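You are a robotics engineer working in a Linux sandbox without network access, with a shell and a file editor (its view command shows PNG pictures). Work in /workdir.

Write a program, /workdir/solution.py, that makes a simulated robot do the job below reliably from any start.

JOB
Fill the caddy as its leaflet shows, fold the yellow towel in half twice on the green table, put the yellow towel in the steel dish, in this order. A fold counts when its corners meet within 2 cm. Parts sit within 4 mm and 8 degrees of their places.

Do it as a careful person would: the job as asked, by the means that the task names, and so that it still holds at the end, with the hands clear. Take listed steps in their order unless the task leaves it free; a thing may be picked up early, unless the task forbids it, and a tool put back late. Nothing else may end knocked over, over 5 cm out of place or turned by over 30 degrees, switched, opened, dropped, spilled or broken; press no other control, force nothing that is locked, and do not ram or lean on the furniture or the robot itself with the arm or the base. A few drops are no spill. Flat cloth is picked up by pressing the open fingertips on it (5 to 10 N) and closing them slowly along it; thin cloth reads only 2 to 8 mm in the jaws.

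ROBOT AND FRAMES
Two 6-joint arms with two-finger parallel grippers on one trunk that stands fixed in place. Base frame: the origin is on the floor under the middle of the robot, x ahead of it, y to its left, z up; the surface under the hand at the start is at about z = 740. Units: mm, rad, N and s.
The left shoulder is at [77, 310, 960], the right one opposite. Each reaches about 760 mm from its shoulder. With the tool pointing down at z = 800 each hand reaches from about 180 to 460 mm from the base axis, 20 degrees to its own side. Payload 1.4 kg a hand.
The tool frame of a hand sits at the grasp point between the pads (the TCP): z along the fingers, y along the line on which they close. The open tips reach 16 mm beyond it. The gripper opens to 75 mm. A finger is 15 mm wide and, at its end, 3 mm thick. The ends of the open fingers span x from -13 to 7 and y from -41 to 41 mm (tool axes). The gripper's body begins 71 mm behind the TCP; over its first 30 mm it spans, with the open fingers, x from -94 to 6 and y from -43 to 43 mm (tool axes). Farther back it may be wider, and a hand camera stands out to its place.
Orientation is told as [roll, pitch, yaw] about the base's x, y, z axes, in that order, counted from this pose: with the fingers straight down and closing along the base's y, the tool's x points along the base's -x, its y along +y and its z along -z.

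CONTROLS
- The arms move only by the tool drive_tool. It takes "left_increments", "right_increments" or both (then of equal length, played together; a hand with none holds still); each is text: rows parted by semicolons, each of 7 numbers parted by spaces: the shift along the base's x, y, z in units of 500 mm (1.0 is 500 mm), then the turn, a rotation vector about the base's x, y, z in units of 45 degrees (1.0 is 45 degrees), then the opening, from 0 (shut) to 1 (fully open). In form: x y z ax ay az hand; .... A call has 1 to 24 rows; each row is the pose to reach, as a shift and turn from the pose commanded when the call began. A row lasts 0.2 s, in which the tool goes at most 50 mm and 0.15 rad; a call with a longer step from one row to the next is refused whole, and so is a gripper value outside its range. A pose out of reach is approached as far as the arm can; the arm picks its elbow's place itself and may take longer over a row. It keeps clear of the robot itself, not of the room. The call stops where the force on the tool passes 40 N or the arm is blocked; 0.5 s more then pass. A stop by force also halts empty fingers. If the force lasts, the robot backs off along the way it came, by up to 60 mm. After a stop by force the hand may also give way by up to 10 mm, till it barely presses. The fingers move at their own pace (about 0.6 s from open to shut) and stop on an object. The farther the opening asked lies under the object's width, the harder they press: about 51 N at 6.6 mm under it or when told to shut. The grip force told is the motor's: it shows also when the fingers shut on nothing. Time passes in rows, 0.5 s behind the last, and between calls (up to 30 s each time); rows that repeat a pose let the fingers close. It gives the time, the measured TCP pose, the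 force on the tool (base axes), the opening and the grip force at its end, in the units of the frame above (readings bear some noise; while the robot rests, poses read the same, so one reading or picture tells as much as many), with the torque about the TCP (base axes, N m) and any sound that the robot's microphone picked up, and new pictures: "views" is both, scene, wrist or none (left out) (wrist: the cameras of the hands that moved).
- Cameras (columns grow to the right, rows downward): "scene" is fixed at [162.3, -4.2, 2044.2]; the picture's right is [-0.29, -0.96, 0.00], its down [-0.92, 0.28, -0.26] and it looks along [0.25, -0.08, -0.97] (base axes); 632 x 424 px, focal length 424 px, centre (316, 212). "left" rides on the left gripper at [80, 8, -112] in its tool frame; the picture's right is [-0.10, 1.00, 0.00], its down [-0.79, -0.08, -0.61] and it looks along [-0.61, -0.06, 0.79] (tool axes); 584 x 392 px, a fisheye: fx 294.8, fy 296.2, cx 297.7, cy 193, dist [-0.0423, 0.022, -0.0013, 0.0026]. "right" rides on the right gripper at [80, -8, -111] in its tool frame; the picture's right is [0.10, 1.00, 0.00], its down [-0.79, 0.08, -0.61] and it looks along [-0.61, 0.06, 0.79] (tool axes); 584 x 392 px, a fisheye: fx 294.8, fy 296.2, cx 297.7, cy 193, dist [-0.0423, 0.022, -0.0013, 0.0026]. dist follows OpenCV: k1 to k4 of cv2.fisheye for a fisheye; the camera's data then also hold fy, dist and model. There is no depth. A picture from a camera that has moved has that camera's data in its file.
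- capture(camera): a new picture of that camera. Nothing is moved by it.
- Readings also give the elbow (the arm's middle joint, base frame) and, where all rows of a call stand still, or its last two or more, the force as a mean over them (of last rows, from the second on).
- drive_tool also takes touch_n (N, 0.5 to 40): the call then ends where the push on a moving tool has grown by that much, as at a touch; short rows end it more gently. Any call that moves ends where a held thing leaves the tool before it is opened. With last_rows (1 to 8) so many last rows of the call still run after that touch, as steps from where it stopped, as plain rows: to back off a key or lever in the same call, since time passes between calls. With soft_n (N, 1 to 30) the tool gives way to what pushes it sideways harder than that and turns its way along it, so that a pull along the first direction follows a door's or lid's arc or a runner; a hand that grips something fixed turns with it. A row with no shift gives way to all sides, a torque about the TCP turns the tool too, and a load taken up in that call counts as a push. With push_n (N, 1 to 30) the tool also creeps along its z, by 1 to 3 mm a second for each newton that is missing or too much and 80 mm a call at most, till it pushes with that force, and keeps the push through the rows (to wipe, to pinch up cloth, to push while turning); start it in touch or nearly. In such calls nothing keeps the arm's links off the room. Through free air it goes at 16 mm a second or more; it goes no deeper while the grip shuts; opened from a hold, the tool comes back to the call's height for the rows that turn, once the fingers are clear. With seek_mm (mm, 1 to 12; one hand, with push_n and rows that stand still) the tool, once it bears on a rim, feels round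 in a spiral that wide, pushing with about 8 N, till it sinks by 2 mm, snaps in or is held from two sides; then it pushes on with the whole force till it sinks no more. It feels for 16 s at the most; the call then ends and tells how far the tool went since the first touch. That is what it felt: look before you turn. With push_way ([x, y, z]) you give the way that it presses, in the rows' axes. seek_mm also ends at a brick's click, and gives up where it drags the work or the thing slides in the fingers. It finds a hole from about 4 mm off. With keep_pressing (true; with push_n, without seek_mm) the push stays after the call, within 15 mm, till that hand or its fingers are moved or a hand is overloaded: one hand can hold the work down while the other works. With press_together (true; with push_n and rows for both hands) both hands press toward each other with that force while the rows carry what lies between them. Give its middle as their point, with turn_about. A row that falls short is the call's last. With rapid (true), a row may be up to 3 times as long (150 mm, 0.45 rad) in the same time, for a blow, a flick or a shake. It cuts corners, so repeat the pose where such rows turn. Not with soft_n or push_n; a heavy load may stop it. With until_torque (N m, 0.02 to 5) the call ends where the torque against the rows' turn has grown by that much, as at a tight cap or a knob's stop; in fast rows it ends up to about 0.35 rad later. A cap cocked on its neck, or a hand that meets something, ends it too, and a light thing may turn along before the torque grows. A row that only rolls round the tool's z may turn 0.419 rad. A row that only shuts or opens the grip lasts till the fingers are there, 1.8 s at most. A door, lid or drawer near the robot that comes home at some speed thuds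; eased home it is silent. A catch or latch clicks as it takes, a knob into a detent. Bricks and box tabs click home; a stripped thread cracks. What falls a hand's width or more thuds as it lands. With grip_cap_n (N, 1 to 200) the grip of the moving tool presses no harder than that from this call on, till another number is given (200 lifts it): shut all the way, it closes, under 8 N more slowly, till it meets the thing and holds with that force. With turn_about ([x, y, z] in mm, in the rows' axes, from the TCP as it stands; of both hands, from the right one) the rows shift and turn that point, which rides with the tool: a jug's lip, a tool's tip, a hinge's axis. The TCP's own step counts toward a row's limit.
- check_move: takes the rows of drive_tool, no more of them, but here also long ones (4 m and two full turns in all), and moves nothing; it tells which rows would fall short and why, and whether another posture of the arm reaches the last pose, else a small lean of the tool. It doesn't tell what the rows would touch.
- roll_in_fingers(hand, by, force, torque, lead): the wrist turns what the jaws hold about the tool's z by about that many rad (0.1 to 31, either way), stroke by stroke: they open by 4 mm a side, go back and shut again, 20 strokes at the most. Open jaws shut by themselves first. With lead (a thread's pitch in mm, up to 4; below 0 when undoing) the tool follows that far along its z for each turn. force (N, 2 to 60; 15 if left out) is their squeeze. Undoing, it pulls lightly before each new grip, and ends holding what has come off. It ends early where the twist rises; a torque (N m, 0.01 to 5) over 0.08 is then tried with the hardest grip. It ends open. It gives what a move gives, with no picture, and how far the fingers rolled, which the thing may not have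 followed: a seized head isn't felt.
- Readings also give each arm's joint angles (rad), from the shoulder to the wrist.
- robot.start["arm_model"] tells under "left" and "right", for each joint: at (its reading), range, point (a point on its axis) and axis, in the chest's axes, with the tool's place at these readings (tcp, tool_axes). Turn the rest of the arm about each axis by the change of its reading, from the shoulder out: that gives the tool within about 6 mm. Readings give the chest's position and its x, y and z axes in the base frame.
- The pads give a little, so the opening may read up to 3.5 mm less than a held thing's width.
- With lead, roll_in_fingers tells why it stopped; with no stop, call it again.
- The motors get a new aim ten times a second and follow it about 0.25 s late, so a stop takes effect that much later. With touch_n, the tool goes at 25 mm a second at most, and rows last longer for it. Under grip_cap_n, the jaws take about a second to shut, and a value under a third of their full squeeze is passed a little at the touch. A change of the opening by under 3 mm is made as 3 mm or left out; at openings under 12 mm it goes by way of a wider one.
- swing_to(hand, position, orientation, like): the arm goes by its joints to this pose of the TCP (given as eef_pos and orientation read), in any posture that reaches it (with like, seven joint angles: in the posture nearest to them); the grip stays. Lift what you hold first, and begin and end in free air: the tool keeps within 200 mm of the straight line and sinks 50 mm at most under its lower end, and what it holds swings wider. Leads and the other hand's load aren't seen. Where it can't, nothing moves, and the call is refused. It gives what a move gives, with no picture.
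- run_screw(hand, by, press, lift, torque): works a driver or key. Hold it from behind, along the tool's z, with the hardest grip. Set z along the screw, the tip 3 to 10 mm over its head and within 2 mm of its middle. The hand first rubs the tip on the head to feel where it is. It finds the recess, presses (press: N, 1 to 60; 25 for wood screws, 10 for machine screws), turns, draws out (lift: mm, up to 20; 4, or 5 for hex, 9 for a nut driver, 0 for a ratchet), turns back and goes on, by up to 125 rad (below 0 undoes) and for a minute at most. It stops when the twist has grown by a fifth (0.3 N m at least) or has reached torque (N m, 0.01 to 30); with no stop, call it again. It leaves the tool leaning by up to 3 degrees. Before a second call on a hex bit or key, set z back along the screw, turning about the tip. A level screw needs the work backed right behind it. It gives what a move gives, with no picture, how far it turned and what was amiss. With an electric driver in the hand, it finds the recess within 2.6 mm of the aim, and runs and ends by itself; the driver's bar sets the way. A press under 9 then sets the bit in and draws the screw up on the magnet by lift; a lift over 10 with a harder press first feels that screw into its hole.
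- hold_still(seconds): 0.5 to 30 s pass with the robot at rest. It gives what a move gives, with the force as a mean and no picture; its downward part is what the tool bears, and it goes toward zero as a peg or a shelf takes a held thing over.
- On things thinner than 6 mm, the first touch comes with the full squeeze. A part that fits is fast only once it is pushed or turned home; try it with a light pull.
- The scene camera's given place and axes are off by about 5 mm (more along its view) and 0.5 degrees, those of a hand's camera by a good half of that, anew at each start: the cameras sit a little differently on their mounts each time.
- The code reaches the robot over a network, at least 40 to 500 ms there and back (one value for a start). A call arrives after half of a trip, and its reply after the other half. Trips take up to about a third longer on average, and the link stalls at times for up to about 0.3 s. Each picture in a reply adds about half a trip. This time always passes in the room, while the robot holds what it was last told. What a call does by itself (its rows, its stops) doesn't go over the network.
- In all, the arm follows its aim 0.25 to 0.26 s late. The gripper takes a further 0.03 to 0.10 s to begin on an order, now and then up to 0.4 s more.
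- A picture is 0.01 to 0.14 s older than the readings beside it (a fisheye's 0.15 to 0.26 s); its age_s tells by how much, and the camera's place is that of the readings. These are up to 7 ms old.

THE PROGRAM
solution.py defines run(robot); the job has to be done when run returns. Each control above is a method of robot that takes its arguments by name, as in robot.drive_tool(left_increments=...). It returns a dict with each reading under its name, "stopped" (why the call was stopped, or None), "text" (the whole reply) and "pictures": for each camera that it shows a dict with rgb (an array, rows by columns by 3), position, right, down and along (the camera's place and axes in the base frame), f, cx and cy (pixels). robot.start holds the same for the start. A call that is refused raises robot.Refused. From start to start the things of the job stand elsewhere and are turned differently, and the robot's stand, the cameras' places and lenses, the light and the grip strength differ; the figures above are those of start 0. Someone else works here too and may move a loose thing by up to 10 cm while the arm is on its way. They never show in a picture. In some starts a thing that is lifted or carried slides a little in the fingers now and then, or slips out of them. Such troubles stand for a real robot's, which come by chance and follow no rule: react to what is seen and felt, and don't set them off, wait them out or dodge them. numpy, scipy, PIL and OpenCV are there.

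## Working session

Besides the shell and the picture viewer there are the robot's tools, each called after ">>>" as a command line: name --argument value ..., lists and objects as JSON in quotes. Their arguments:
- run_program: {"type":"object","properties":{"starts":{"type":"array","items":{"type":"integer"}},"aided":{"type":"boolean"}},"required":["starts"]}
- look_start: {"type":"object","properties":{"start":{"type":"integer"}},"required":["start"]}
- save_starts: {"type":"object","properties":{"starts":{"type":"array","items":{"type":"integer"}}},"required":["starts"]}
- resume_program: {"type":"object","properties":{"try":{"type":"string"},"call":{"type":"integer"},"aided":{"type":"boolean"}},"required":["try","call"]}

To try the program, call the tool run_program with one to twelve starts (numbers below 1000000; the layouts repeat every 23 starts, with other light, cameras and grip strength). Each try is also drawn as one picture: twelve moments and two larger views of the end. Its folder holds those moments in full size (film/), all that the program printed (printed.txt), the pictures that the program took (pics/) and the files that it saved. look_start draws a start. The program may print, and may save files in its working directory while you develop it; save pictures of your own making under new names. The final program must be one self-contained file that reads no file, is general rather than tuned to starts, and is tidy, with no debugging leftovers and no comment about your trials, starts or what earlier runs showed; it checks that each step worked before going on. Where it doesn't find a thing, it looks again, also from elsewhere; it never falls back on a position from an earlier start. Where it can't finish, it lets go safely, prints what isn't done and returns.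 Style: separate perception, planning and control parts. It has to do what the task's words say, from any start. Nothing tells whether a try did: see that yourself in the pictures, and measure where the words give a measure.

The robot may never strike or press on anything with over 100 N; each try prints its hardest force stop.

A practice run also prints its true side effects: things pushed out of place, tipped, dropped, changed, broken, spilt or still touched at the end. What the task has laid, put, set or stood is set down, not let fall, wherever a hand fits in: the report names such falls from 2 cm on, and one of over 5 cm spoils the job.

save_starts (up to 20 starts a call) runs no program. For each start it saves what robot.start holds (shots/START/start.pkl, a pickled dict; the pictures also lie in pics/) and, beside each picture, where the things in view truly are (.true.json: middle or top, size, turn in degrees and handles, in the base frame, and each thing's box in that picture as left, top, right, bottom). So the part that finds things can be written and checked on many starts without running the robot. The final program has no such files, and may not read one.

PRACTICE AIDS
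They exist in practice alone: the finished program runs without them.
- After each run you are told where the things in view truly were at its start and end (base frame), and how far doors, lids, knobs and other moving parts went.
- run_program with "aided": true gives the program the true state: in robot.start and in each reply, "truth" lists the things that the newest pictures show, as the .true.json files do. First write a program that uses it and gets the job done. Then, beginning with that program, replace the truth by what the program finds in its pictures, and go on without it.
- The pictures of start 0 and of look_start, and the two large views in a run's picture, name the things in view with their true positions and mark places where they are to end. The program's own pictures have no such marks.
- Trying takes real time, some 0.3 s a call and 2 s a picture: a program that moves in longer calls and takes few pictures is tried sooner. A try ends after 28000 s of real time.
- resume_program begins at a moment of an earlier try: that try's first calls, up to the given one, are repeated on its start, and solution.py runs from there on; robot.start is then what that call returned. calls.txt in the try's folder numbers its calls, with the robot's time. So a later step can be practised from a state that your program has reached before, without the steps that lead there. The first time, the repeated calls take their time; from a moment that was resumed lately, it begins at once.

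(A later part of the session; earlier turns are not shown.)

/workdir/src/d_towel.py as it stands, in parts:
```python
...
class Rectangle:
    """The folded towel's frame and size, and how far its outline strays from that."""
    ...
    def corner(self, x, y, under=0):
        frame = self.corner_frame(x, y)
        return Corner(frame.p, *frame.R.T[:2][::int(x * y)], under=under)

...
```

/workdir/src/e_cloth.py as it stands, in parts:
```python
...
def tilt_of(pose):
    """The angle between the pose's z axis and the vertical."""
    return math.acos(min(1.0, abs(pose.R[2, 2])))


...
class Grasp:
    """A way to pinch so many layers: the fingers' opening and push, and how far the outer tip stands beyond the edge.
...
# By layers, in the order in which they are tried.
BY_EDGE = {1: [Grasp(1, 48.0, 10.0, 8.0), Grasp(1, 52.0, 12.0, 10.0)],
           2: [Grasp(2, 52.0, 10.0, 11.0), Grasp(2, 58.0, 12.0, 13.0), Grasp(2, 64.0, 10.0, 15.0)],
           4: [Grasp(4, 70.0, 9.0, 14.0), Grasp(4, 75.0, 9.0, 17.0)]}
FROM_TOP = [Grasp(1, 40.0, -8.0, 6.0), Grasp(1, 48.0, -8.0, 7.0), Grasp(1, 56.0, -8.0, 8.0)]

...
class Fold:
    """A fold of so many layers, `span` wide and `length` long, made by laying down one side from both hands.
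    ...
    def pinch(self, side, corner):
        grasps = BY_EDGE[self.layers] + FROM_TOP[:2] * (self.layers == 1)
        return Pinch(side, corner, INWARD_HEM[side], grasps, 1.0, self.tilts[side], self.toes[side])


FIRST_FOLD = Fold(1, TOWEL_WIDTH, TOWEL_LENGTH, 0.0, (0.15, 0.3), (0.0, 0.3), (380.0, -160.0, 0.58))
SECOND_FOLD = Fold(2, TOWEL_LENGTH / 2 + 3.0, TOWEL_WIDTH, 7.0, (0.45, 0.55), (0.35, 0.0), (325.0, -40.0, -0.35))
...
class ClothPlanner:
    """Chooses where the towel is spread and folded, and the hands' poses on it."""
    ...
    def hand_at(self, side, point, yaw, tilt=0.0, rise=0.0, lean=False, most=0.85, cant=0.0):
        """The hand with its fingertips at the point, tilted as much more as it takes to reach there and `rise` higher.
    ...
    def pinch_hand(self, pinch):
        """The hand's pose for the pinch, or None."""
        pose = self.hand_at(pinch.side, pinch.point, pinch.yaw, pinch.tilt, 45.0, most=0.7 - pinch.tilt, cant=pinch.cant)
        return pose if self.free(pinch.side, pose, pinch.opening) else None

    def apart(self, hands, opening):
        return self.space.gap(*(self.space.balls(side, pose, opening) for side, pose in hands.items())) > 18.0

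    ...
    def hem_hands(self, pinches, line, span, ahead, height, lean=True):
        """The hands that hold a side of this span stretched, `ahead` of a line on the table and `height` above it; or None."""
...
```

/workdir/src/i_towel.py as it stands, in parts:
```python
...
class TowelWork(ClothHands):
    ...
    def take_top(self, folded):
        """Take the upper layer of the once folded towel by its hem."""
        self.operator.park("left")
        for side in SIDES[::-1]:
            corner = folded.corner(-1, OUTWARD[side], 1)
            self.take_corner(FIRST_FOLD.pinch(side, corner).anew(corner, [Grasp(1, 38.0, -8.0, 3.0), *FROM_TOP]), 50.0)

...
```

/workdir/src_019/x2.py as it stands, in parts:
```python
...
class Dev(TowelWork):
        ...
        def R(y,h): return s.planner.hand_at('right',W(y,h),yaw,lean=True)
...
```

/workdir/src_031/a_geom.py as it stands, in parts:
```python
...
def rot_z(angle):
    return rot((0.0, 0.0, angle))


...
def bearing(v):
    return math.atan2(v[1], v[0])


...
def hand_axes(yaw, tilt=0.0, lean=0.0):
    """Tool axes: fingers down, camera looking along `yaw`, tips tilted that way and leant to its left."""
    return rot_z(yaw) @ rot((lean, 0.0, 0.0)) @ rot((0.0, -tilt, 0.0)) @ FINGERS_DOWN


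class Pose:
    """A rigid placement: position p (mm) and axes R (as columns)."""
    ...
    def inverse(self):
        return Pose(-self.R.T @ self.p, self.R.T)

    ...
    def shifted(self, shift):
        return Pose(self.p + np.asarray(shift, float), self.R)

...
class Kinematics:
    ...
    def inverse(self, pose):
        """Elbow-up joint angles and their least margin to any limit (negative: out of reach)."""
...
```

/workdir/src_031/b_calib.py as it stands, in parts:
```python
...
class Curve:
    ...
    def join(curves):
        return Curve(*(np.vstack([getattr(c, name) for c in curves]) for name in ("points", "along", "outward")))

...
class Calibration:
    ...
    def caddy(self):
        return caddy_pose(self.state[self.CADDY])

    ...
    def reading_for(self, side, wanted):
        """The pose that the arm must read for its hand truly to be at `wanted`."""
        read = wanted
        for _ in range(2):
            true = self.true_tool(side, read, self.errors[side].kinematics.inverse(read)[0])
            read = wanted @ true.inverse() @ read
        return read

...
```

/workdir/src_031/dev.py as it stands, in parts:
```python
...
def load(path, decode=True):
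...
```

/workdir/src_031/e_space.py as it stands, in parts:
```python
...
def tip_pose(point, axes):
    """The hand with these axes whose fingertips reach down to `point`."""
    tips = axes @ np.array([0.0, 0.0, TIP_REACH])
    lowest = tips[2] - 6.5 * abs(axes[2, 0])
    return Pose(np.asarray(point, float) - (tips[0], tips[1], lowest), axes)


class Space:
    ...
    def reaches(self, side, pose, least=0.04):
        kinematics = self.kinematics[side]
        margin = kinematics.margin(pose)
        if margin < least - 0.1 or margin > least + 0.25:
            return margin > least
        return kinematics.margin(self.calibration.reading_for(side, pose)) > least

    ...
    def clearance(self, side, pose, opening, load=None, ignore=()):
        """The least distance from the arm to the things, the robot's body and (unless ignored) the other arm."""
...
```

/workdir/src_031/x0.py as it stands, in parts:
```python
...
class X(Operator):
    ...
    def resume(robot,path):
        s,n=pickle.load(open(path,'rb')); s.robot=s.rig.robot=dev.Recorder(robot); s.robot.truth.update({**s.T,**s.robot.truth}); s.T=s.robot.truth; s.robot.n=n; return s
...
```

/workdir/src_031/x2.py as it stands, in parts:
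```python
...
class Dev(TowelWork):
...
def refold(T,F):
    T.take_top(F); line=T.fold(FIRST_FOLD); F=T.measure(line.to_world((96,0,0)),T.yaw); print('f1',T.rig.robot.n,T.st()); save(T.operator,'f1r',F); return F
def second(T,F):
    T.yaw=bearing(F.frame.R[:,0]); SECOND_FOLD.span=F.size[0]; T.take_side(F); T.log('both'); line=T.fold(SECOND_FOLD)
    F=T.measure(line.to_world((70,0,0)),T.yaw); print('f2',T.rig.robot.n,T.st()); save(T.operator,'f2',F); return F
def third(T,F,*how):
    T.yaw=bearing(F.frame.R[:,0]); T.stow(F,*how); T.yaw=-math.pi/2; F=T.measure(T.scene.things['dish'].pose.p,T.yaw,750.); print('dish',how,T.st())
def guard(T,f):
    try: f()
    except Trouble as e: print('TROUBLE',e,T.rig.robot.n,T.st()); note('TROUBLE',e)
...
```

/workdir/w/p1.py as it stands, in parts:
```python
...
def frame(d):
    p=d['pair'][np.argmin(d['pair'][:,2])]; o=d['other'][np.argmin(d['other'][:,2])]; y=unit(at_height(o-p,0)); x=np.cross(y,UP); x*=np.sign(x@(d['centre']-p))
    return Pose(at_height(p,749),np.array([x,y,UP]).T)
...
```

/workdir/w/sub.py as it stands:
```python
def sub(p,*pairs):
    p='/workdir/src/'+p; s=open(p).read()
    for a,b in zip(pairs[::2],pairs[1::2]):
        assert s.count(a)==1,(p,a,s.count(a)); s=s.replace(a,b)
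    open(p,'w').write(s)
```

```bash
cd /workdir; cat src/f_rig.py src/g_moves.py
```

```text
from e_cloth import *  # build: drop

# ======================================================================================
# Control: the arms, moved in true poses
# ======================================================================================
MOST_ROWS = 24
JOINT_STIFFNESS = 1000.0 * np.array([80.0, 80.0, 80.0, 10.0, 10.0, 10.0])


class Arm:
    """One arm's latest readings and the pose that it was last told to take."""

    def __init__(self, side, start):
        self.side = side
        self.kinematics = Kinematics(start["arm_model"][side], np.array(start["chest position"], float))
        self.take(start)
        self.aim, self.opening = self.read, FULL_OPENING
        self.aim_is_exact = True
        self.nominal_mount = self.read.inverse() @ Camera(start["pictures"][side]).pose

    def take(self, reply):
        def reading(name):
            return np.array(reply[f"{self.side}_{name}"], float)

        turn = Rotation.from_euler("xyz", reading("orientation")).as_matrix()
        self.read = Pose(reading("eef_pos"), turn @ FINGERS_DOWN)
        self.q = reading("joint angles")[list(Kinematics.MOVING)]
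        self.force = reading("mean force" if f"{self.side}_mean force" in reply else "wrist_force")
        self.width = float(reading("grip_width"))

    def give(self, pose, force, point):
        """How far the command must lie beyond `pose` for the hand to exert `force` at `point`."""
        q = self.kinematics.inverse(pose)[0]
        tool, points, axes = self.kinematics.chain(q)
        torques = np.cross(axes, point - points) @ force
        return tool.twist_to(self.kinematics.forward(q + torques / JOINT_STIFFNESS))


class Rig:
    """Drives the robot: turns true poses into rows, follows the commands and takes pictures."""

    def __init__(self, robot):
        self.robot = robot
        self.arms = {side: Arm(side, robot.start) for side in SIDES}
        self.kinematics = {side: arm.kinematics for side, arm in self.arms.items()}
        self.calibration = Calibration(self.kinematics)
        self.reply, self.at_rest = robot.start, True
        for side, arm in self.arms.items():
            view = View(side, robot.start["pictures"][side], arm.read, arm.q, arm.width)
            self.calibration.mounts[side] = measure_mount([view], arm.nominal_mount)

    def hand(self, side):
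        """Where the hand truly is."""
        return self.calibration.true_tool(side, self.arms[side].read, self.arms[side].q)

    def drive(self, paths, openings=None, **options):
        """Play commanded poses (and openings in mm) row by row; tells whether all rows ran."""
        openings = openings or {}
        count = max(len(rows) for rows in (*paths.values(), *openings.values()))
        for first in range(0, count, MOST_ROWS):
            arguments = {}
            for side in {*paths, *openings}:
                arm = self.arms[side]
                path, widths = paths.get(side, [arm.aim]), openings.get(side, [arm.opening])
                rows = []
                for k in range(first, min(count, first + MOST_ROWS)):
                    pose, width = path[min(k, len(path) - 1)], widths[min(k, len(widths) - 1)]
                    twist = arm.aim.twist_to(pose)
                    numbers = [*twist[:3] / 500, *twist[3:] / (math.pi / 4), np.clip(width / FULL_OPENING, 0, 1)]
                    rows.append(" ".join(f"{number:.5f}" for number in numbers))
                arguments[f"{side}_increments"] = "; ".join(rows)
                arm.aim, arm.opening = pose, width
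            self.take(self.robot.drive_tool(views="none", **arguments, **options))
            if self.reply["stopped"] is not None or "out of reach" in self.reply["text"]:
                for side in {*paths, *openings}:
                    self.arms[side].aim, self.arms[side].aim_is_exact = self.arms[side].read, False
                return False
        return True

    def renew_aim(self, side):
        """In free air, give the arm its aim anew if a call that ended early has left that in doubt."""
        arm = self.arms[side]
        if arm.aim_is_exact:
            return
        angles = Rotation.from_matrix(arm.aim.R @ FINGERS_DOWN.T).as_euler("xyz")
        note('renew', side, arm.aim.twist_to(arm.read) * [1, 1, 1, 57, 57, 57])
        try:
            self.take(self.robot.swing_to(hand=side, position=arm.aim.p.tolist(), orientation=angles.tolist(),
                                          like=[float(angle) for angle in self.reply[f"{side}_joint angles"]]))
        except self.robot.Refused as refusal:
            note('refused', refusal)
            return
        note('renewed', side, arm.aim.twist_to(arm.read) * [1, 1, 1, 57, 57, 57], self.reply['stopped'])
        arm.aim_is_exact = self.reply["stopped"] is None

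    def take(self, reply):
        self.reply, self.at_rest = reply, False
        for arm in self.arms.values():
            arm.take(reply)

    def follow(self, ways, step=45.0, turn=0.13, rest=1, openings=None, **options):
        """Move the hands through true poses on straight lines; all hands pass their n-th pose together."""
        paths = {side: [] for side in ways}
        for k in range(max(len(way) for way in ways.values())):
            legs = {}
            for side, way in ways.items():
                start = paths[side][-1] if paths[side] else self.arms[side].aim
                legs[side] = (start, self.calibration.reading_for(side, way[min(k, len(way) - 1)]))
            count = max(len(straight(start, end, step, turn)) for start, end in legs.values())
            for side, (start, end) in legs.items():
                paths[side] += [start.toward(end, (n + 1) / count) for n in range(count)]
        return self.drive({side: path + path[-1:] * rest for side, path in paths.items()}, openings, **options)

    def move(self, side, *way, opening=None, **options):
        return self.follow({side: way}, openings=None if opening is None else {side: [opening]}, **options)

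    def play(self, side, poses, openings=None):
        """Move the hand through true poses, one a row."""
        path = [self.calibration.reading_for(side, pose) for pose in poses]
        return self.drive({side: straight(self.arms[side].aim, path[0]) + path[1:]}, openings and {side: openings})

    def nudge(self, twists, step=20.0, rest=1, **options):
        """Shift the commands by these twists, whatever they were."""
        paths = {side: straight(self.arms[side].aim, self.arms[side].aim.nudged(twist), step, 0.1)
                 for side, twist in twists.items()}
        return self.drive({side: path + path[-1:] * rest for side, path in paths.items()}, **options)

    def settle(self, goals, tolerance=0.6, rounds=3):
        """Correct the commands until the hands rest at these true poses."""
        for _ in range(rounds):
            misses = {side: self.hand(side).twist_to(goal) for side, goal in goals.items()}
            misses = {side: miss for side, miss in misses.items()
                      if max(np.linalg.norm(miss[:3]), 60 * np.linalg.norm(miss[3:])) > tolerance}
            if not misses or not self.nudge(misses):
                break

    def grip(self, openings, rows=4, **options):
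        """Bring the fingers to these openings (mm) evenly over so many rows."""
        ramps = {side: list(np.linspace(self.arms[side].opening, width, rows + 1)[1:])
                 for side, width in openings.items()}
        return self.drive({}, ramps, **options)

    def picture(self, side):
        """A new view from the resting hand, placed by the arm's model."""
        if not self.at_rest:
            self.take(self.robot.hold_still(seconds=0.5))
            self.at_rest = True
        arm = self.arms[side]
        picture = self.robot.capture(camera=side)["pictures"][side]
        read = Camera(picture).pose @ arm.nominal_mount.inverse()
        view = View(side, picture, read, arm.kinematics.inverse(read)[0], arm.width)
        view.mask_hand(self.calibration.mounts[side])
        self.calibration.place(view)
        return view
from f_rig import *  # build: drop

# Hand poses (x, y, z, yaw, tilt) from which the cameras together see all of the table that the arms reach.
STATIONS = {"left": [(280, 230, 960, -0.15, -0.05), (400, 130, 1000, -0.35, 0.15), (450, 170, 1010, -0.15, 0.45),
                     (460, 400, 1010, 0.1, 0.35), (330, 450, 970, 0.3, 0.05)],
            "right": [(280, -570, 970, -0.6, 0.05), (400, -520, 1010, -0.3, 0.3), (460, -300, 1010, 0.0, 0.45),
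                      (410, -130, 1000, 0.2, 0.2), (260, -110, 960, 0.6, 0.0)]}
STATION_SHIFTS = ((0.0, 0.0, 0.0), (-25.0, 45.0, 25.0), (-10.0, -45.0, -15.0))


class Trouble(Exception):
    """A step did not go as planned; whoever asked for it may look again and retry."""


class Load:
    """A part in a hand, at `grip` in the tool frame."""

    def __init__(self, name, grip):
        self.name, self.shape, self.grip = name, SHAPES[name], grip

    def balls(self):
        balls = self.shape.balls()
        return np.column_stack([self.grip.to_world(balls[:, :3]), balls[:, 3]])

    def solid(self, hand):
        return Solid(self.shape, hand @ self.grip)


class Operator:
    """Planned moves and looks, shared by the steps of the job."""

    def __init__(self, robot):
        self.rig = Rig(robot)
        self.calibration = self.rig.calibration
        self.scene = Scene(self.calibration)
        self.space = Space(self.scene)
        self.loads = {side: None for side in SIDES}
        self.surveys = 0

    def note_arms(self):
        for side in SIDES:
            self.space.note_arm(side, self.rig.hand(side), self.rig.arms[side].opening)

    def go(self, side, goal, opening=None, ignore=(), lift=0.0, again=True):
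        """Take the hand to a true pose through free air, after lifting it straight up by `lift`."""
        self.note_arms()
        width, load = max(self.rig.arms[side].width, opening or 0.0), self.loads[side]
        start = self.rig.hand(side).shifted(lift * UP)
        way = self.space.route(side, start, goal, width, load and load.balls(), ignore)
        if way is None:
            raise Trouble(f"the {side} hand has no free way")
        first = straight(self.rig.hand(side), start, 20.0) + [start] if lift else []
        if not self.rig.move(side, *first, *way, opening=opening, step=49.5, turn=0.148):
            note('cut', self.rig.reply['text'][:260])
            if again and self.rig.reply["stopped"] is None:
                return self.go(side, goal, opening, ignore, again=False)
            raise Trouble(f"the {side} hand was stopped on its way")
        if goal.p[2] > TABLE_Z + 150.0:
            self.rig.renew_aim(side)
        self.rig.settle({side: goal}, 9.0, 1)
        if np.linalg.norm(self.rig.hand(side).p - goal.p) > 15.0:
            raise Trouble(f"the {side} hand has not arrived")

    def rise(self, side, height):
        """Lift the hand by up to this much, as straight as its reach allows."""
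        hand = self.rig.hand(side)
        for rise in np.arange(height, 0.0, -10.0):
            goal = self.space.lifted(side, hand, hand.p[2] + rise)
            if goal is not None and np.linalg.norm((goal.p - hand.p)[:2]) < 0.4 * rise:
                self.rig.move(side, goal, step=20.0)
                return

    def rest_pose(self, side):
        sign = 1.0 if side == "left" else -1.0
        return Pose((260.0, sign * 520.0, 960.0), hand_axes(sign * 0.8, 0.1))

    def park(self, side):
        if np.linalg.norm(self.rig.hand(side).p - self.rest_pose(side).p) > 30.0:
            self.go(side, self.rest_pose(side))

    def look(self, side, expect_caddy=False):
        """A view from the hand, placed exactly; the scene learns from it."""
        view = self.rig.picture(side)
        held = [load.solid(self.rig.hand(hand)) for hand, load in self.loads.items() if load]
        view.shows_caddy = self.scene.align(view, held)
        if view.shows_caddy is False and expect_caddy:
            view.shows_caddy = self.scene.find_caddy([view], held)
        self.scene.check_parts(view, held)
        return view

    def view(self, side, points, heights, avoid=(), expect_caddy=False):
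        """Move the open hand to where its camera shows the points, and look."""
        self.note_arms()
        pose = self.space.viewpoint(side, np.atleast_2d(points), heights, self.rig.hand(side), avoid)
        if pose is None:
            raise Trouble(f"the {side} hand has no place to look from")
        self.go(side, pose, None if self.loads[side] else FULL_OPENING)
        return self.look(side, expect_caddy)

    def survey(self):
        """Look over the whole table with both hands, from other places each time, and find everything anew."""
        views, shift = [], STATION_SHIFTS[self.surveys % len(STATION_SHIFTS)]
        self.surveys += 1
        for side in SIDES if self.scene.things else ():
            self.park(side)
        for stations in zip(*STATIONS.values()):
            goals = {side: Pose(np.add(station[:3], shift), hand_axes(*station[3:]))
                     for side, station in zip(STATIONS, stations)}
            ways = {side: self.space.sweep(side, self.rig.hand(side), goal) for side, goal in goals.items()}
            self.rig.follow(ways, 49.5, 0.148, rest=2, openings={side: [FULL_OPENING] for side in SIDES})
            views += [self.rig.picture(side) for side in SIDES]
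        self.scene.take_in(views, [load.name for load in self.loads.values() if load])
```

```bash
cd /workdir; cat w/ds.py w/p1.py; cat solution.py | head -40; cat w/sub.py
```

```text
import sys; sys.path.insert(0,'/workdir/w'); from replay import *
os.makedirs('/tmp/rp',exist_ok=True); os.chdir('/tmp/rp'); open('dbg.txt','w')
from x2 import *; import glob
out=pickle.load(open('/workdir/w/pairs.pkl','rb')) if os.path.exists('/workdir/w/pairs.pkl') else []
for run in sorted(sum((glob.glob('/workdir/runs/'+p) for p in sys.argv[1:]),[])):
    name=run.split('/')[-1]; st=glob.glob(run+'/state_caddy.pkl') or ['/workdir/runs/022_start54/state_f1b.pkl']*('start54' in run)
    if not st or any(o['run']==name for o in out): continue
    op=pickle.load(open(st[0],'rb'))[0]; R=Replay(name,0); op.rig.robot=R
    for k,l in R.L.items():
        T={t['name']:t for t in l[3].get('truth') or []}
        if l[1]!='capture' or 'yellow towel' not in T or k<100 or l[2]['camera']=='scene': continue
        c=np.array(T['yellow towel']['own_corners'],float); side=l[2]['camera']
        if c[:,2].max()>775: continue
        j=max([i for i in R.L if i<k and R.L[i][1]!='capture']); op.rig.take(R.L[j][3]); op.rig.at_rest=True; R.n=k-1; H=op.rig.hand(side)
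        if op.rig.arms[side].width<20: continue
        for a,b in ((0,1),(3,2)):
            if np.linalg.norm((c[a]-c[b])[:2])<45 and np.linalg.norm(c[a]-H.to_world(19*UP))<130 and H.p[2]>785:
                v=op.look(side); o=[i for i in range(4) if i not in (a,b)]
                out.append(dict(run=name,call=k,view=v,pair=c[[a,b]],other=c[o],centre=np.array(T['yellow towel']['centre'],float),hand=H)); break
    print(name,len(out))
pickle.dump(out,open('/workdir/w/pairs.pkl','wb'))
import sys; sys.path.insert(0,'/workdir/w'); sys.path.insert(0,'/workdir/src')
from x2 import *; from mont import mont
D=pickle.load(open('/workdir/w/pairs.pkl','rb')); ims=[];lab=[]
def frame(d):
    p=d['pair'][np.argmin(d['pair'][:,2])]; o=d['other'][np.argmin(d['other'][:,2])]; y=unit(at_height(o-p,0)); x=np.cross(y,UP); x*=np.sign(x@(d['centre']-p))
    return Pose(at_height(p,749),np.array([x,y,UP]).T)
if __name__=='__main__':
  for i,d in enumerate(D):
    F=frame(d); g=np.arange(-40,70,.6); P=F.to_world(np.stack(np.meshgrid(g,g,[0.],indexing='ij'),-1)[:,:,0].reshape(-1,3)).reshape(len(g),len(g),3)
    im=np.nan_to_num(d['view'].colours(P)).clip(0,255).astype(np.uint8)[...,::-1].copy()
    for q in F.to_local(d['pair']): cv2.circle(im,(int((q[1]+40)/.6),int((q[0]+40)/.6)),2,(0,0,255) if q[2]>-4 else (255,0,0),-1)
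    e=F.to_local(d['view'].camera.pose.p); cv2.line(im,(160,160),(int(160+e[1]/8),int(160+e[0]/8)),(255,255,255),1)
    ims.append(im); lab.append(f"{i} {d['run'][1:3]}_{d['run'][-2:]} {d['call']}")
  mont(ims,9,'/workdir/w/a.png',scale=1,labels=lab)
import sys; sys.path.insert(0,'/workdir/src')
from x3 import *
def run(robot):
    T,site=setup(robot); M=T.map_towel(site.to_world((170,0,0))); rig=T.rig
    C={s:M.corner_near(site.to_world((-10,OUTWARD[s]*139,0)),90.) for s in SIDES}; T.log_map(M,'hems')
    for opening,inset,dz,force in ((44,16,3.3,7),(44,16,3.3,7),(44,22,3.3,7),(44,16,6,6),(48,16,3.3,8),(48,22,6,6),(40,16,3.3,7),(44,10,3.3,7)):
        g=Grasp(1,opening,10.,force,inset); g.height,g.cant=dz/2,math.asin(dz/opening); out={}
        for s in SIDES[::-1]:
            T.take_corner(FIRST_FOLD.pinch(s,C[s]).anew(C[s],[g]),60.); C[s]=T.holds[s].pinch.corner
        Q={s:np.array([-OUTWARD[s]*site.R[:,1],site.R[:,0],UP]) for s in SIDES}
        def rel(s,t):
            c=np.array(T.corners()); return (Q[s]@(c[np.argmin(np.linalg.norm(c-t,axis=1))]-t)).round().astype(int).tolist()
        line,span=line_between({s:at_height(rig.hand(s).p,CLOTH_Z) for s in SIDES},278.); line=line.toward(site.shifted(10*site.R[:,0]),.7)
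        T.carry_hem(line,285.,[(30.,90.)]); [rig.picture(s) for s in SIDES]; tips={s:rig.hand(s).to_world(19*UP) for s in SIDES}
        for s in SIDES: out[s]=[rig.arms[s].width,rel(s,tips[s])]
        gap=np.linalg.norm(tips['left']-tips['right'])
        H=T.hem_hands(line,285.,0.,1.,False); T.carry_hem(line,285.,[(10.,25.)]); T.leave(H,2.); [rig.picture(s) for s in SIDES]
        for s in SIDES: out[s].append(rel(s,H[s].to_world(19*UP))); C[s]=T.sight(s,line.to_world((-20,OUTWARD[s]*139,0)),60.) or C[s]
        note('TRIAL',opening,inset,dz,force,'gap',round(gap),out)
def sub(p,*pairs):
    p='/workdir/src/'+p; s=open(p).read()
    for a,b in zip(pairs[::2],pairs[1::2]):
        assert s.count(a)==1,(p,a,s.count(a)); s=s.replace(a,b)
    open(p,'w').write(s)
```

```bash
mkdir -p /tmp/rp; cd /workdir; PYTHONPATH=w python - <<'E'
from sub import sub
sub('e_cloth.py',"BY_EDGE = {1: [Grasp(1, 48.0, 10.0, 8.0), Grasp(1, 52.0, 12.0, 10.0)],","BY_EDGE = {1: [Grasp(1, 40.0, 10.0, 7.0), Grasp(1, 48.0, 10.0, 8.0), Grasp(1, 52.0, 12.0, 10.0)],",
"FROM_TOP = [","UPPER_EDGE = [Grasp(1, 36.0, 6.0, 3.0), Grasp(1, 38.0, 7.0, 4.5), Grasp(1, 42.0, 8.0, 6.0)]\nFROM_TOP = [")
sub('i_towel.py',"[Grasp(1, 38.0, -8.0, 3.0), *FROM_TOP]","UPPER_EDGE")
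E
cat > solution.py <<'E'
import sys; sys.path.insert(0,'/workdir/src')
from x2 import *
def run(robot):
    op,F,_=resume(robot,'/workdir/runs/022_start54/state_f1b.pkl'); T=Dev(op)
    guard(T,lambda:third(T,second(T,refold(T,F))))
E
```

```text
(no output)
```

>>> resume_program --try "022_start54" --call 333 --aided true

```text
start 54: the program ran to its end; ended at 649 s after 53 calls; force stops 0; side effects: none; picture: runs/036_start54/film.png
truly, at the start (base frame, mm): wooden caddy middle [250.0, 231.0, 752.0], turned -95.0 degrees; lather bowl middle [384.0, 204.0, 761.0], turned -94.0 degrees; lather brush middle [252.0, 383.0, 785.0], turned -72.0 degrees; wax stick middle [560.0, 437.0, 768.0], turned -12.0 degrees; aftershave flask middle [431.0, 91.0, 785.0], turned -108.0 degrees; talc shaker middle [447.0, 218.0, 777.0], turned -97.0 degrees; beard oil middle [537.0, 152.0, 772.0], turned -37.0 degrees; soap cake middle [513.0, 29.0, 753.0], turned 155.0 degrees; bowl lid middle [487.0, 307.0, 753.0], turned 87.0 degrees; yellow towel middle [402.0, -67.0, 758.0], its own corners [[403.0, 20.0, 743.0], [307.0, -121.0, 749.0], [417.0, -231.0, 743.0], [489.0, -41.0, 743.0]], 35% lying open; green table top [510.0, -100.0, 740.0], turned -90.0 degrees; steel dish top [345.0, -485.0, 744.0], turned -90.0 degrees; caddy leaflet middle [725.0, 228.0, 873.0], turned -95.0 degrees; steel dish middle [345.0, -485.0, 755.0], turned -90.0 degrees
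truly, at the end (base frame, mm): wooden caddy middle [280.0, 257.0, 752.0], turned -90.0 degrees; lather bowl middle [267.0, 324.0, 768.0], turned -72.0 degrees; lather brush middle [301.0, 261.0, 792.0], turned -166.0 degrees; wax stick middle [251.0, 262.0, 775.0], turned -70.0 degrees; aftershave flask middle [299.0, 214.0, 792.0], turned -115.0 degrees; talc shaker middle [265.0, 170.0, 784.0], turned -118.0 degrees; beard oil middle [247.0, 217.0, 779.0], turned -90.0 degrees; bowl lid middle [268.0, 323.0, 796.0], turned 91.0 degrees; yellow towel middle [427.0, -97.0, 746.0], its own corners [[276.0, -23.0, 743.0], [279.0, -26.0, 749.0], [412.0, -259.0, 752.0], [410.0, -267.0, 743.0]], 52% lying open; green table top [510.0, -100.0, 740.0], turned -90.0 degrees; steel dish middle [345.0, -485.0, 755.0], turned -90.0 degrees; label feeder middle [391.0, 880.0, 777.0], turned -90.0 degrees
f1 386 pairs [276,-23,743][1,-4,6] [410,-267,743][6,6,9]
TROUBLE the hands cannot take the folded towel's side 386 pairs [276,-23,743][1,-4,6] [410,-267,743][6,6,9]
```

```bash
cd /workdir; cat runs/036_start54/dbg.txt | cut -c1-220; cd /tmp/rp; cat /workdir/w/pics.py | head -20; ls /workdir/runs/036_start54
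```

```text
336 sight right (array([11.4,  8.9,  0.2]), 0.0)
340 pinch right 36.0 3.0 tilt 17.86 width 2.2
343 sight left (array([  5.2, -13.1,  -0.2]), 0.0)
349 pinch left 36.0 3.0 tilt 10.01 width 2.6
349 site [ 380. -160.  743.] 0.58
356 hang pairs [235,-64,770][46,-35,367] [391,-283,752][26,-26,387]  tips [ 414. -272. 1138.] [ 290.  -77. 1143.]
360 apex pairs [276,-29,743][264,-38,135] [413,-268,743][274,-27,133]  tips [ 644. -124.  879.] [517.  72. 880.]
364 lower left (array([268.3, -32.6, 742.8]), 0.4, array([ 6.6, -7.5, -0. ]))
365 lower right (array([ 402.8, -272.3,  743.4]), 0.5, array([7.6, 6.5, 0. ]))
365 near pairs [276,-29,743][104,-37,56] [413,-268,743][118,-27,54]  tips [ 513. -209.  798.] [382. -16. 800.]
368 lower left (array([268.2, -32.2, 743. ]), 0.4, array([ 7.1, -7. , -0. ]))
369 lower right (array([ 403.2, -272.2,  743. ]), 0.5, array([ 7.1,  7. , -0. ]))
369 before pairs [276,-29,743][47,-12,34] [413,-268,743][42,1,36]  tips [ 437. -226.  779.] [321. -25. 777.]
378 left pairs [276,-23,743][1,-4,6] [410,-267,743][6,6,9]  tips
386 rect pairs [276,-23,743][1,-4,6] [410,-267,743][6,6,9] [420.8 -99.5 743. ] 0.5 [199.7 286.4] 3
386 saved f1r
386 TROUBLE the hands cannot take the folded towel's side
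import sys,glob; sys.path.insert(0,'/workdir/src'); sys.path.insert(0,'/workdir/w')
import dev,cv2; from mont import mont
# usage: pics.py run[,run..] from to [cols] [scale] [cams]
runs=sys.argv[1].split(','); a,b=int(sys.argv[2]),int(sys.argv[3]); cols=int(sys.argv[4]) if len(sys.argv)>4 else 4; sc=float(sys.argv[5]) if len(sys.argv)>5 else .75
cams=sys.argv[6] if len(sys.argv)>6 else 'slr'
ims=[];lab=[]
for run in runs:
  for n,name,kw,r in dev.load(f'/workdir/runs/{run}/log.pkl',False):
    if a<=n<=b:
        for c,p in r['pictures'].items():
            if c[0] in cams: ims.append(cv2.imdecode(p['rgb'],1)[...,::-1].copy()); lab.append(f'{run[-7:]} {n}{c[0]}')
mont(ims,cols,'/workdir/w/a.png',scale=sc,labels=lab); print(len(ims))
calls.txt
dbg.txt
film
film.png
log.pkl
map_386.pkl
pics
printed.txt
solution.py
state_f1r.pkl
top_386_rect.png
```

```bash
cd /tmp/rp; cat > /workdir/w/q1.py <<'E'
import sys; sys.path.insert(0,'/workdir/src')
from x2 import *
op,n,truth,F=pickle.load(open('/workdir/runs/036_start54/state_f1r.pkl','rb')); P=ClothPlanner(op.space)
print(F.frame.p,bearing(F.frame.R[:,0]),F.size, op.calibration.caddy.p)
for s in SIDES:
    p=SECOND_FOLD.pinch(s,F.corner(OUTWARD[s],1)); h=P.hand_at(s,p.point,p.yaw,p.tilt,45.,most=.7-p.tilt,cant=p.cant)
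    print(s,p.point,p.yaw,p.tilt,h and (tilt_of(h),op.space.clearance(s,h,p.opening,ignore=('towel','arm'))))
    for t in np.arange(0,.8,.1):
        q=tip_pose(p.point,hand_axes(p.yaw,t,p.cant)); print('  ',round(t,1),op.space.reaches(s,q,.12),op.space.reaches(s,q.shifted(45*UP),.08),round(op.space.clearance(s,q,p.opening,ignore=('towel','arm')),1),op.space.kinematics[s].inverse(op.calibration.reading_for(s,q))[0].round(2))
E
python /workdir/w/q1.py; sed -n 1,200p /workdir/src/e_space.py
```

```text
[420.8 -99.5 743. ] 0.5038449337439033 [199.7 286.4] [274.2 254.  764. ]
left [418.   44.2 743.3] -2.28774771984589 0.45 (0.46646249665326933, 54.87860180327732)
   0.0 True True 56.5 [ 0.7  0.8  1.6  0.6  1.6 -1.6]
   0.1 True True 52.4 [ 0.7  0.8  1.6  0.6  1.5 -1.7]
   0.2 True True 52.2 [ 0.6  0.8  1.6  0.6  1.4 -1.7]
   0.3 True True 53.6 [ 0.6  0.8  1.6  0.7  1.3 -1.8]
   0.4 True True 55.5 [ 0.5  0.8  1.6  0.7  1.1 -1.8]
   0.5 True True 55.0 [ 0.5  0.8  1.5  0.8  1.1 -1.9]
   0.6 True True 51.3 [ 0.5  0.9  1.5  0.8  1.  -1.9]
   0.7 False False 36.4 [ 0.4  0.9  1.4  0.9  0.9 -2. ]
right [293.  -24.7 743.3] 0.5038449337439033 0.55 (0.5630523815043182, -23.8992809876479)
   0.0 True True 13.3 [0.9 0.8 1.6 0.8 1.7 0.4]
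   0.1 True True 2.3 [0.9 0.7 1.8 0.6 1.7 0.4]
   0.2 True True -7.9 [0.9 0.6 1.9 0.5 1.8 0.4]
   0.3 True True -17.0 [0.9 0.6 2.  0.3 1.8 0.5]
   0.4 True True -25.0 [1.  0.5 2.1 0.2 1.8 0.5]
   0.5 True True -30.6 [1.  0.5 2.2 0.  1.9 0.4]
   0.6 True True -17.1 [ 1.   0.4  2.3 -0.2  1.9  0.4]
   0.7 True True -4.0 [ 1.1  0.4  2.4 -0.3  2.   0.4]
from d_scene import *  # build: drop

# ======================================================================================
# Planning: free space, routes and viewpoints
# ======================================================================================
FULL_OPENING = 75.0
TIP_REACH = 19.0
ROW_STEP, ROW_TURN = 45.0, 0.13


def other(side):
    return SIDES[1 - SIDES.index(side)]


def straight(start, end, step=ROW_STEP, turn=ROW_TURN):
    """Poses along a straight line, at most `step` mm and `turn` rad apart."""
    twist = start.twist_to(end)
    count = max(1, math.ceil(max(np.linalg.norm(twist[:3]) / step, np.linalg.norm(twist[3:]) / turn) - 1e-6))
    return [start.nudged(twist * (k + 1) / count) for k in range(count)]


@functools.lru_cache(maxsize=None)
def hand_balls(side, opening):
    """The hand as balls (x, y, z, radius) in its tool frame."""
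    balls = []
    for sign in (1.0, -1.0):
        for z in (TIP_REACH - 2, 8.0, 0.0, -8.0, -16.0, -24.0, -32.0, -42.0, -54.0):
            thick, far = finger_thickness(z), finger_far_edge(z)
            for share in np.linspace(0.0, 1.0, 2 + int((6.0 - far) / 12)):
                x = 5.0 + share * (far - 4.0)
                balls.append((x, sign * (opening / 2 + 1.0 + thick * (1.0 - 0.6 * share) - 2.0), z, 2.0))
                balls.append((x, sign * (opening / 2 + 2.0), z, 2.0))
    balls += [(x, y, -72.0, 13.0) for x in np.linspace(-88, -5, 6) for y in np.linspace(-38, 38, 6)]
    balls += [(-44.0, 0.0, z, 33.0) for z in (-105.0, -135.0, -165.0)]
    across = 8.0 if side == "left" else -8.0
    balls += [(x, across, -122.0, 7.0) for x in np.linspace(-5, 65, 6)] + [(88.0, across, -121.0, 22.0)]
    return np.array(balls)


def tip_pose(point, axes):
    """The hand with these axes whose fingertips reach down to `point`."""
    tips = axes @ np.array([0.0, 0.0, TIP_REACH])
    lowest = tips[2] - 6.5 * abs(axes[2, 0])
    return Pose(np.asarray(point, float) - (tips[0], tips[1], lowest), axes)


class Space:
    """What the arms must keep clear of, and ways for them that do."""

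    def __init__(self, scene):
        self.scene, self.calibration = scene, scene.calibration
        self.kinematics = {side: errors.kinematics for side, errors in self.calibration.errors.items()}
        post = Shape((0, 0), (68, 0, "black"), (68, 300, "black"), (0, 300, "black"))
        self.body = [PLATE, Block.box(Pose((-60.0, 0.0, 1300.0), np.eye(3)), (60.0, 60.0, 600.0))]
        self.body += [Solid.standing(post, self.kinematics[side].base) for side in SIDES]
        self.arms = {}

    def reaches(self, side, pose, least=0.04):
        kinematics = self.kinematics[side]
        margin = kinematics.margin(pose)
        if margin < least - 0.1 or margin > least + 0.25:
            return margin > least
        return kinematics.margin(self.calibration.reading_for(side, pose)) > least

    def balls(self, side, pose, opening, load=None):
        """The hand, what it holds (balls in the tool frame), the wrist and the forearm as balls."""
        hand = hand_balls(side, round(opening))
        hand = hand if load is None else np.vstack([hand, load])
        kinematics = self.kinematics[side]
        joints = kinematics.chain(kinematics.inverse(pose)[0])[1]
        links = [joints[3] + share * (joints[2] - joints[3]) for share in np.linspace(0.0, 0.8, 5)]
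        links += [joints[4], (joints[3] + joints[4]) / 2]
        return np.vstack([np.column_stack([pose.to_world(hand[:, :3]), hand[:, 3]]),
                          np.column_stack([links, np.full(len(links), 38.0)])])

    def note_arm(self, side, pose, opening):
        self.arms[side] = self.balls(side, pose, opening)

    @staticmethod
    def gap(first, second):
        """The least distance between two arms' balls, less the berth that the robot itself gives their links."""
        radii = [balls[:, 3] + 14.0 * (balls[:, 3] > 30.0) for balls in (first, second)]
        return float(np.min(distance.cdist(first[:, :3], second[:, :3]) - radii[0][:, None] - radii[1]))

    def clearance(self, side, pose, opening, load=None, ignore=()):
        """The least distance from the arm to the things, the robot's body and (unless ignored) the other arm."""
        balls = self.balls(side, pose, opening, load)
        gaps = [min(thing.gap(balls) for thing in self.body)]
        if gaps[0] < 35.0:
            as_read = self.balls(side, self.calibration.reading_for(side, pose), opening)
            gaps.append(min(thing.gap(as_read) for thing in self.body) - 6.0)
        gaps += [thing.gap(balls) for name, thing in self.scene.things.items() if name not in ignore]
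        bulky = balls[balls[:, 3] > 5.0]
        gaps.append(np.min(bulky[:, 2] - bulky[:, 3]) - TABLE_Z)
        if other(side) in self.arms and "arm" not in ignore:
            gaps.append(self.gap(balls, self.arms[other(side)]) - 10.0)
        return float(min(gaps))

    def lifted(self, side, pose, z):
        """The pose at another height, drawn back toward the shoulder as far as reach demands."""
        back = -heading(self.kinematics[side].azimuth(pose.p))
        for retreat in np.arange(0.0, 200.0, 12.0):
            trial = Pose(at_height(pose.p + retreat * back, z), pose.R)
            if self.reaches(side, trial, 0.07):
                return trial
        return None

    def sweep(self, side, start, end):
        """Poses on the way that the joints take from one pose to another, with the height kept even."""
        kinematics = self.kinematics[side]
        first, last = kinematics.inverse(start)[0], kinematics.inverse(end)[0]
        count = max(len(straight(start, end)), math.ceil(np.abs(last - first)[0] * 550 / ROW_STEP),
                    math.ceil(np.abs(last - first)[3:].max() / ROW_TURN * 0.8))
        poses = []
        for share in np.arange(1, count) / count:
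            pose = kinematics.forward(first + share * (last - first))
            level = Pose(at_height(pose.p, start.p[2] + share * (end.p[2] - start.p[2])), pose.R)
            poses.append(level if kinematics.margin(level) > 0.16 else pose)
        return poses + [end]

    def route(self, side, start, goal, opening, load=None, ignore=(), margin=18.0):
        """True poses that lead from start to goal, as low as the things between them allow; None if none do."""
        ends = [self.clearance(side, pose, opening, load, ignore) for pose in (start, goal)]
        best = (-np.inf, None)
        low, high = sorted((start.p[2], goal.p[2]))
        for z in [None] + [z for z in np.arange(low + 30.0, max(high, 1000.0) + 31.0, 35.0)]:
            first, last = (pose if z is None or pose.p[2] >= z else self.lifted(side, pose, z)
                           for pose in (start, goal))
            if first is None or last is None:
                continue
            way = (straight(start, first) if first is not start else []) + self.sweep(side, first, last)
            way += straight(last, goal) if last is not goal else []
            slack = np.inf
            for before, after in zip([start] + way, way):
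                for pose in (before.toward(after, 0.5), after):
                    need = min(margin, *(end - 1.0 + 0.15 * np.linalg.norm((pose.p - place.p)[:2])
                                         for end, place in zip(ends, (start, goal))))
                    slack = min(slack, self.clearance(side, pose, opening, load, ignore) - need)
                if slack < best[0]:
                    break
            if slack > best[0] and all(self.reaches(side, pose, 0.0) for pose in way):
                best = (slack, way)
            if best[0] >= 0.0:
                break
        return best[1] if best[0] > -0.5 * margin else None

    def viewpoint(self, side, points, heights, near=None, avoid=(), turns=(0.0, 0.5, -0.5, 1.1, -1.1, 1.6, -1.6)):
        """The hand pose whose camera shows most of the points, seen steeply; None if there is none."""
        mount, kinematics = self.calibration.mounts[side], self.kinematics[side]
        middle = points.mean(axis=0)
        azimuth = kinematics.azimuth(middle)
        trials = []
        for turn, tilt, height, aim in itertools.product(turns, (-0.15, 0.0, 0.2, 0.4, 0.6, 0.8), heights,
                                                         (0.15, 0.3, 0.45)):
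            axes = rot_z(azimuth) @ rot((0.0, -tilt, 0.0)) @ rot_z(turn) @ FINGERS_DOWN
            sight = axes @ np.array([-math.sin(aim), 0.0, math.cos(aim)])
            eye = middle + sight * height / sight[2]
            pose = Pose(eye - axes @ mount.p, axes)
            if sight[2] > -0.4 or kinematics.margin(pose) < 0.05 or np.linalg.norm((pose.p - kinematics.base)[:2]) < 200.0:
                continue
            local = (points - eye) @ axes
            ahead, across = np.arctan2(-local[:, 0], local[:, 2]), np.arctan2(local[:, 1], local[:, 2])
            shown = (ahead > 0.05) & (ahead < 0.52) & (np.abs(across) < 0.8)
            steep = (eye - points)[:, 2] / np.linalg.norm(eye - points, axis=1)
            score = np.mean(shown * steep) - 0.02 * abs(turn) - 0.05 * abs(aim - 0.3)
            score -= 0.0 if near is None else 1e-4 * np.linalg.norm(pose.p - near.p)
            score -= sum(0.5 for seen in avoid if np.linalg.norm(seen - eye) < 70.0)
            trials.append((score, pose))
        for score, pose in sorted(trials, key=lambda trial: -trial[0]):
            if self.reaches(side, pose, 0.12) and self.clearance(side, pose, FULL_OPENING) > 25.0:
                return pose
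        return None
```

```bash
cd /tmp/rp; cat > /workdir/w/q2.py <<'E'
import sys; sys.path.insert(0,'/workdir/src')
from x2 import *
op,n,truth,F=pickle.load(open('/workdir/runs/036_start54/state_f1r.pkl','rb')); P=ClothPlanner(op.space)
combos=[((.45,.55),(.35,0)),((.55,.4),(.35,0)),((.6,.25),(.35,0)),((.5,.5),(.35,.3)),((.6,.3),(.35,.3)),((.6,.1),(.5,.3)),((.5,.3),(.6,.5))]
for yaw in (.45,.58,.7):
  print('yaw',yaw)
  for x in (320,340,360,380,400,420,440,460):
    row=[]
    for y in (-200,-160,-120):
        line=Pose((x,y,CLOTH_Z),rot_z(yaw)); f=Rectangle(line.shifted(99*line.R[:,0]),np.array([198.,282.])); s=''
        for t,o in combos:
            G=Fold(2,196.,278.,7.,t,o,None); pin={k:G.pinch(k,f.corner(OUTWARD[k],1)) for k in SIDES}; h={k:P.pinch_hand(p) for k,p in pin.items()}
            s+='L' if h['left'] is None else 'R' if h['right'] is None else 'a' if not P.apart(h,52.) else '.'
        pin={k:FIRST_FOLD.pinch(k,f.corner(-1,OUTWARD[k])) for k in SIDES}; fo=FIRST_FOLD
        s+=' '+''.join('.' if P.hem_hands(pin,line,278.,*st) else 'x' for st in [(10,2,False),(55,2,False),fo.hang,*fo.drape,*fo.back])
        row.append(s)
    print(x,' | '.join(row))
E
time python /workdir/w/q2.py; cat /workdir/w/fake.py
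```

```text
yaw 0.45
320 RRRRRRR ........ | RRRRRRR ........ | RRLRLRR ........
340 RRRRRaR ........ | RRRRRaR ........ | RLLRLaR ........
360 R.aRaaa ........ | R.aRaaa ........ | RLLRLaa ........
380 ..aaaaa ........ | .aLaLaa ........ | aLLaLaa ........
400 aLLaLLa ........ | .aLaLaa ........ | aLLLLaa ........
420 LLLLLLL ........ | aLLaLaa ........ | aLLLLaa ........
440 LLLLLLL ........ | LLLLLLL ........ | LLLLLLa ........
460 LLLLLLL ........ | LLLLLLL ........ | LLLLLLL ........
yaw 0.58
320 RRRRRRR ........ | RRRRRRR ........ | RRRRRRR ........
340 RRRRRRR ........ | RRRRRRR ........ | RRRRRRR ........
360 RRaRRaR ........ | RRaRRaR ........ | RRaRRaR ........
380 ..aRaaa ........ | ..aRaaa ........ | ..aRaaa ........
400 ..aaaaa ........ | ..aaaaa ........ | ..aaaaa ........
420 ..aaaaa ........ | ..aaaaa ........ | ..aaaaa ........
440 aLLLLaa ........ | ..aaaaa ........ | .aLaLaa ........
460 LLLLLLL ........ | aLLLLLa ........ | .aLaLaa .x......
yaw 0.7
320 RRRRRRR x.x..... | RRRRRRR x....... | RRRRRRR x.......
340 RRRRRRR ..x..... | RRRRRRR ........ | RRRRRRR ........
360 RRRRRaR ..x..... | RRRRRaR ........ | RRRRRaR ........
380 ..aRaaa ..x..... | R.aRaaa ........ | R.aRaaa ........
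400 ..aaaaa ..x..... | ..aaaaa ........ | ..aaaaa ........
420 ..aaaaa ..x..... | ..aaaaa ........ | ..aaaaa ........
440 ..aaaaa ..x..... | ..aaaaa ........ | ..aaaaa ........
460 ..aaaaa ..x..... | ..aaaaa ........ | ..aaaaa .x......
"""offline smoke test of sites"""
import sys,os,glob,time; sys.path.insert(0,'/workdir/w'); sys.path.insert(0,'/workdir/src'); os.chdir('/tmp/rp')
from x2 import *
np.set_printoptions(precision=0,suppress=True,linewidth=200); seen=set()
for r in sorted(glob.glob('/workdir/runs/0[12][289]*/state_caddy.pkl'),reverse=True):
    n=int(r.split('start')[1].split('/')[0])
    if n%23 in seen: continue
    seen.add(n%23); op=pickle.load(open(r,'rb'))[0]; C=ClothPlanner(op.space); y=C.caddy_berth(); cal=op.calibration
    if y>cal.caddy.p[1]: cal.state[cal.CADDY][1]=y; op.scene.follow_caddy()
    t=time.time(); S=[C.site(f) for f in (FIRST_FOLD,SECOND_FOLD)]; w=C.into_dish(198,43)
    print(n,n%23,'caddy',cal.caddy.p[:2],'dish',op.scene.things['dish'].pose.p[:2],'front',C.front()[:2],*[s and (s.p[:2],round(bearing(s.R[:,0]),2)) for s in S],w and round(tilt_of(w[-1]),2),'%.0fs'%(time.time()-t))
real	0m6.596s
user	0m6.498s
sys	0m0.279s
```

```bash
cd /workdir; PYTHONPATH=w python - <<'E'
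from sub import sub
sub('e_cloth.py',"(380.0, -160.0, 0.58))","(420.0, -150.0, 0.68))")
E
cd /tmp/rp; timeout 500 python /workdir/w/fake.py
```

```text
57 11 caddy [330. 325.] dish [ 429. -437.] front [350. -50.] (array([ 420., -150.]), 0.68) (array([325., -40.]), -0.35) 0.0 0s
56 10 caddy [287. 270.] dish [ 392. -486.] front [350. -50.] (array([ 420., -150.]), 0.68) (array([325., -40.]), -0.35) 0.0 0s
55 9 caddy [245. 270.] dish [ 288. -541.] front [350. -50.] (array([ 400., -190.]), 0.52) (array([325., -40.]), -0.35) 0.0 0s
54 8 caddy [274. 270.] dish [ 340. -492.] front [350. -50.] (array([ 400., -150.]), 0.68) (array([325., -40.]), -0.35) 0.0 0s
53 7 caddy [309. 258.] dish [ 386. -585.] front [350. -52.] (array([ 400., -150.]), 0.68) (array([325., -40.]), -0.35) 0.0 0s
52 6 caddy [276. 270.] dish [ 348. -490.] front [350. -50.] (array([ 420., -150.]), 0.68) (array([325., -40.]), -0.35) 0.0 0s
51 5 caddy [374. 257.] dish [ 381. -587.] front [350. -53.] (array([ 400., -150.]), 0.68) (array([325., -60.]), -0.43) 0.0 0s
50 4 caddy [277. 270.] dish [ 391. -529.] front [350. -50.] (array([ 400., -170.]), 0.6) (array([325., -40.]), -0.35) 0.0 0s
49 3 caddy [273. 209.] dish [ 298. -639.] front [ 350. -101.] None (array([325., -60.]), -0.35) 0.0 0s
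48 2 caddy [289. 376.] dish [ 387. -394.] front [350. -50.] (array([ 420., -110.]), 0.68) (array([325., -40.]), -0.35) 0.0 0s
47 1 caddy [308. 257.] dish [ 382. -588.] front [350. -53.] (array([ 400., -170.]), 0.6) (array([325., -40.]), -0.35) 0.0 0s
46 0 caddy [340. 270.] dish [ 450. -531.] front [364. -50.] (array([ 420., -150.]), 0.68) (array([345., -40.]), -0.35) 0.0 0s
45 22 caddy [292. 270.] dish [ 387. -536.] front [350. -50.] (array([ 420., -170.]), 0.68) (array([325., -40.]), -0.35) 0.0 0s
44 21 caddy [286. 270.] dish [ 385. -536.] front [350. -50.] (array([ 420., -150.]), 0.68) (array([325., -40.]), -0.35) 0.0 0s
43 20 caddy [273. 270.] dish [ 389. -528.] front [350. -50.] (array([ 400., -170.]), 0.6) (array([325., -40.]), -0.35) 0.0 0s
41 18 caddy [354. 282.] dish [ 401. -431.] front [350. -50.] (array([ 420., -150.]), 0.68) (array([325., -40.]), -0.35) 0.0 0s
40 17 caddy [379. 211.] dish [ 392. -638.] front [350. -99.] (array([ 400., -150.]), 0.6) (array([345., -80.]), -0.43) 0.0 0s
39 16 caddy [345. 297.] dish [ 432. -443.] front [356. -50.] (array([ 420., -150.]), 0.68) (array([345., -40.]), -0.35) 0.0 0s
36 13 caddy [291. 270.] dish [ 350. -531.] front [350. -50.] (array([ 400., -150.]), 0.68) (array([325., -40.]), -0.35) 0.0 0s
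35 12 caddy [308. 223.] dish [ 418. -626.] front [350. -87.] (array([ 400., -170.]), 0.6) (array([325., -40.]), -0.35) 0.0 0s
```

>>> resume_program --try "022_start54" --call 333 --aided true

```text
start 54: the program ran to its end; ended at 611 s after 24 calls; force stops 0; side effects: face towel is still touched; picture: runs/037_start54/film.png
truly, at the start (base frame, mm): wooden caddy middle [250.0, 231.0, 752.0], turned -95.0 degrees; lather bowl middle [384.0, 204.0, 761.0], turned -94.0 degrees; lather brush middle [252.0, 383.0, 785.0], turned -72.0 degrees; wax stick middle [560.0, 437.0, 768.0], turned -12.0 degrees; aftershave flask middle [431.0, 91.0, 785.0], turned -108.0 degrees; talc shaker middle [447.0, 218.0, 777.0], turned -97.0 degrees; beard oil middle [537.0, 152.0, 772.0], turned -37.0 degrees; soap cake middle [513.0, 29.0, 753.0], turned 155.0 degrees; bowl lid middle [487.0, 307.0, 753.0], turned 87.0 degrees; yellow towel middle [402.0, -67.0, 758.0], its own corners [[403.0, 20.0, 743.0], [307.0, -121.0, 749.0], [417.0, -231.0, 743.0], [489.0, -41.0, 743.0]], 35% lying open; green table top [510.0, -100.0, 740.0], turned -90.0 degrees; steel dish top [345.0, -485.0, 744.0], turned -90.0 degrees; caddy leaflet middle [725.0, 228.0, 873.0], turned -95.0 degrees; steel dish middle [345.0, -485.0, 755.0], turned -90.0 degrees
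truly, at the end (base frame, mm): wooden caddy middle [280.0, 257.0, 752.0], turned -90.0 degrees; lather bowl middle [267.0, 324.0, 768.0], turned -72.0 degrees; lather brush middle [301.0, 261.0, 792.0], turned -166.0 degrees; wax stick middle [251.0, 262.0, 775.0], turned -70.0 degrees; aftershave flask middle [299.0, 214.0, 792.0], turned -115.0 degrees; talc shaker middle [265.0, 170.0, 784.0], turned -118.0 degrees; beard oil middle [247.0, 217.0, 779.0], turned -90.0 degrees; bowl lid middle [268.0, 323.0, 796.0], turned 91.0 degrees; yellow towel middle [374.0, -151.0, 959.0], its own corners [[302.0, -19.0, 776.0], [303.0, -71.0, 1144.0], [459.0, -274.0, 1142.0], [442.0, -254.0, 753.0]], 7% lying open; green table top [510.0, -100.0, 740.0], turned -90.0 degrees; steel dish top [345.0, -485.0, 744.0], turned -90.0 degrees
TROUBLE the hands cannot carry the towel there 357 pairs [298,-22,775][-27,-41,369] [442,-254,753][1,-26,389]
```

```bash
cd /workdir; cat runs/037_start54/dbg.txt | cut -c1-220; tail -5 runs/037_start54/calls.txt | cut -c1-300
```

```text
336 sight right (array([11.5,  8.9,  0.2]), 0.0)
340 pinch right 36.0 3.0 tilt 17.86 width 2.6
343 sight left (array([  5. , -12.8,  -0.1]), 0.0)
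349 pinch left 36.0 3.0 tilt 10.01 width 6.7
349 site [ 400. -150.  743.] 0.68
357 hang pairs [298,-22,775][-27,-41,369] [442,-254,753][1,-26,389]  tips [ 443. -255. 1140.] [ 302.  -79. 1149.]
357 TROUBLE the hands cannot carry the towel there
353 605.2 s drive_tool
354 608.9 s drive_tool
355 610.0 s hold_still
356 610.3 s capture
357 610.6 s capture
```

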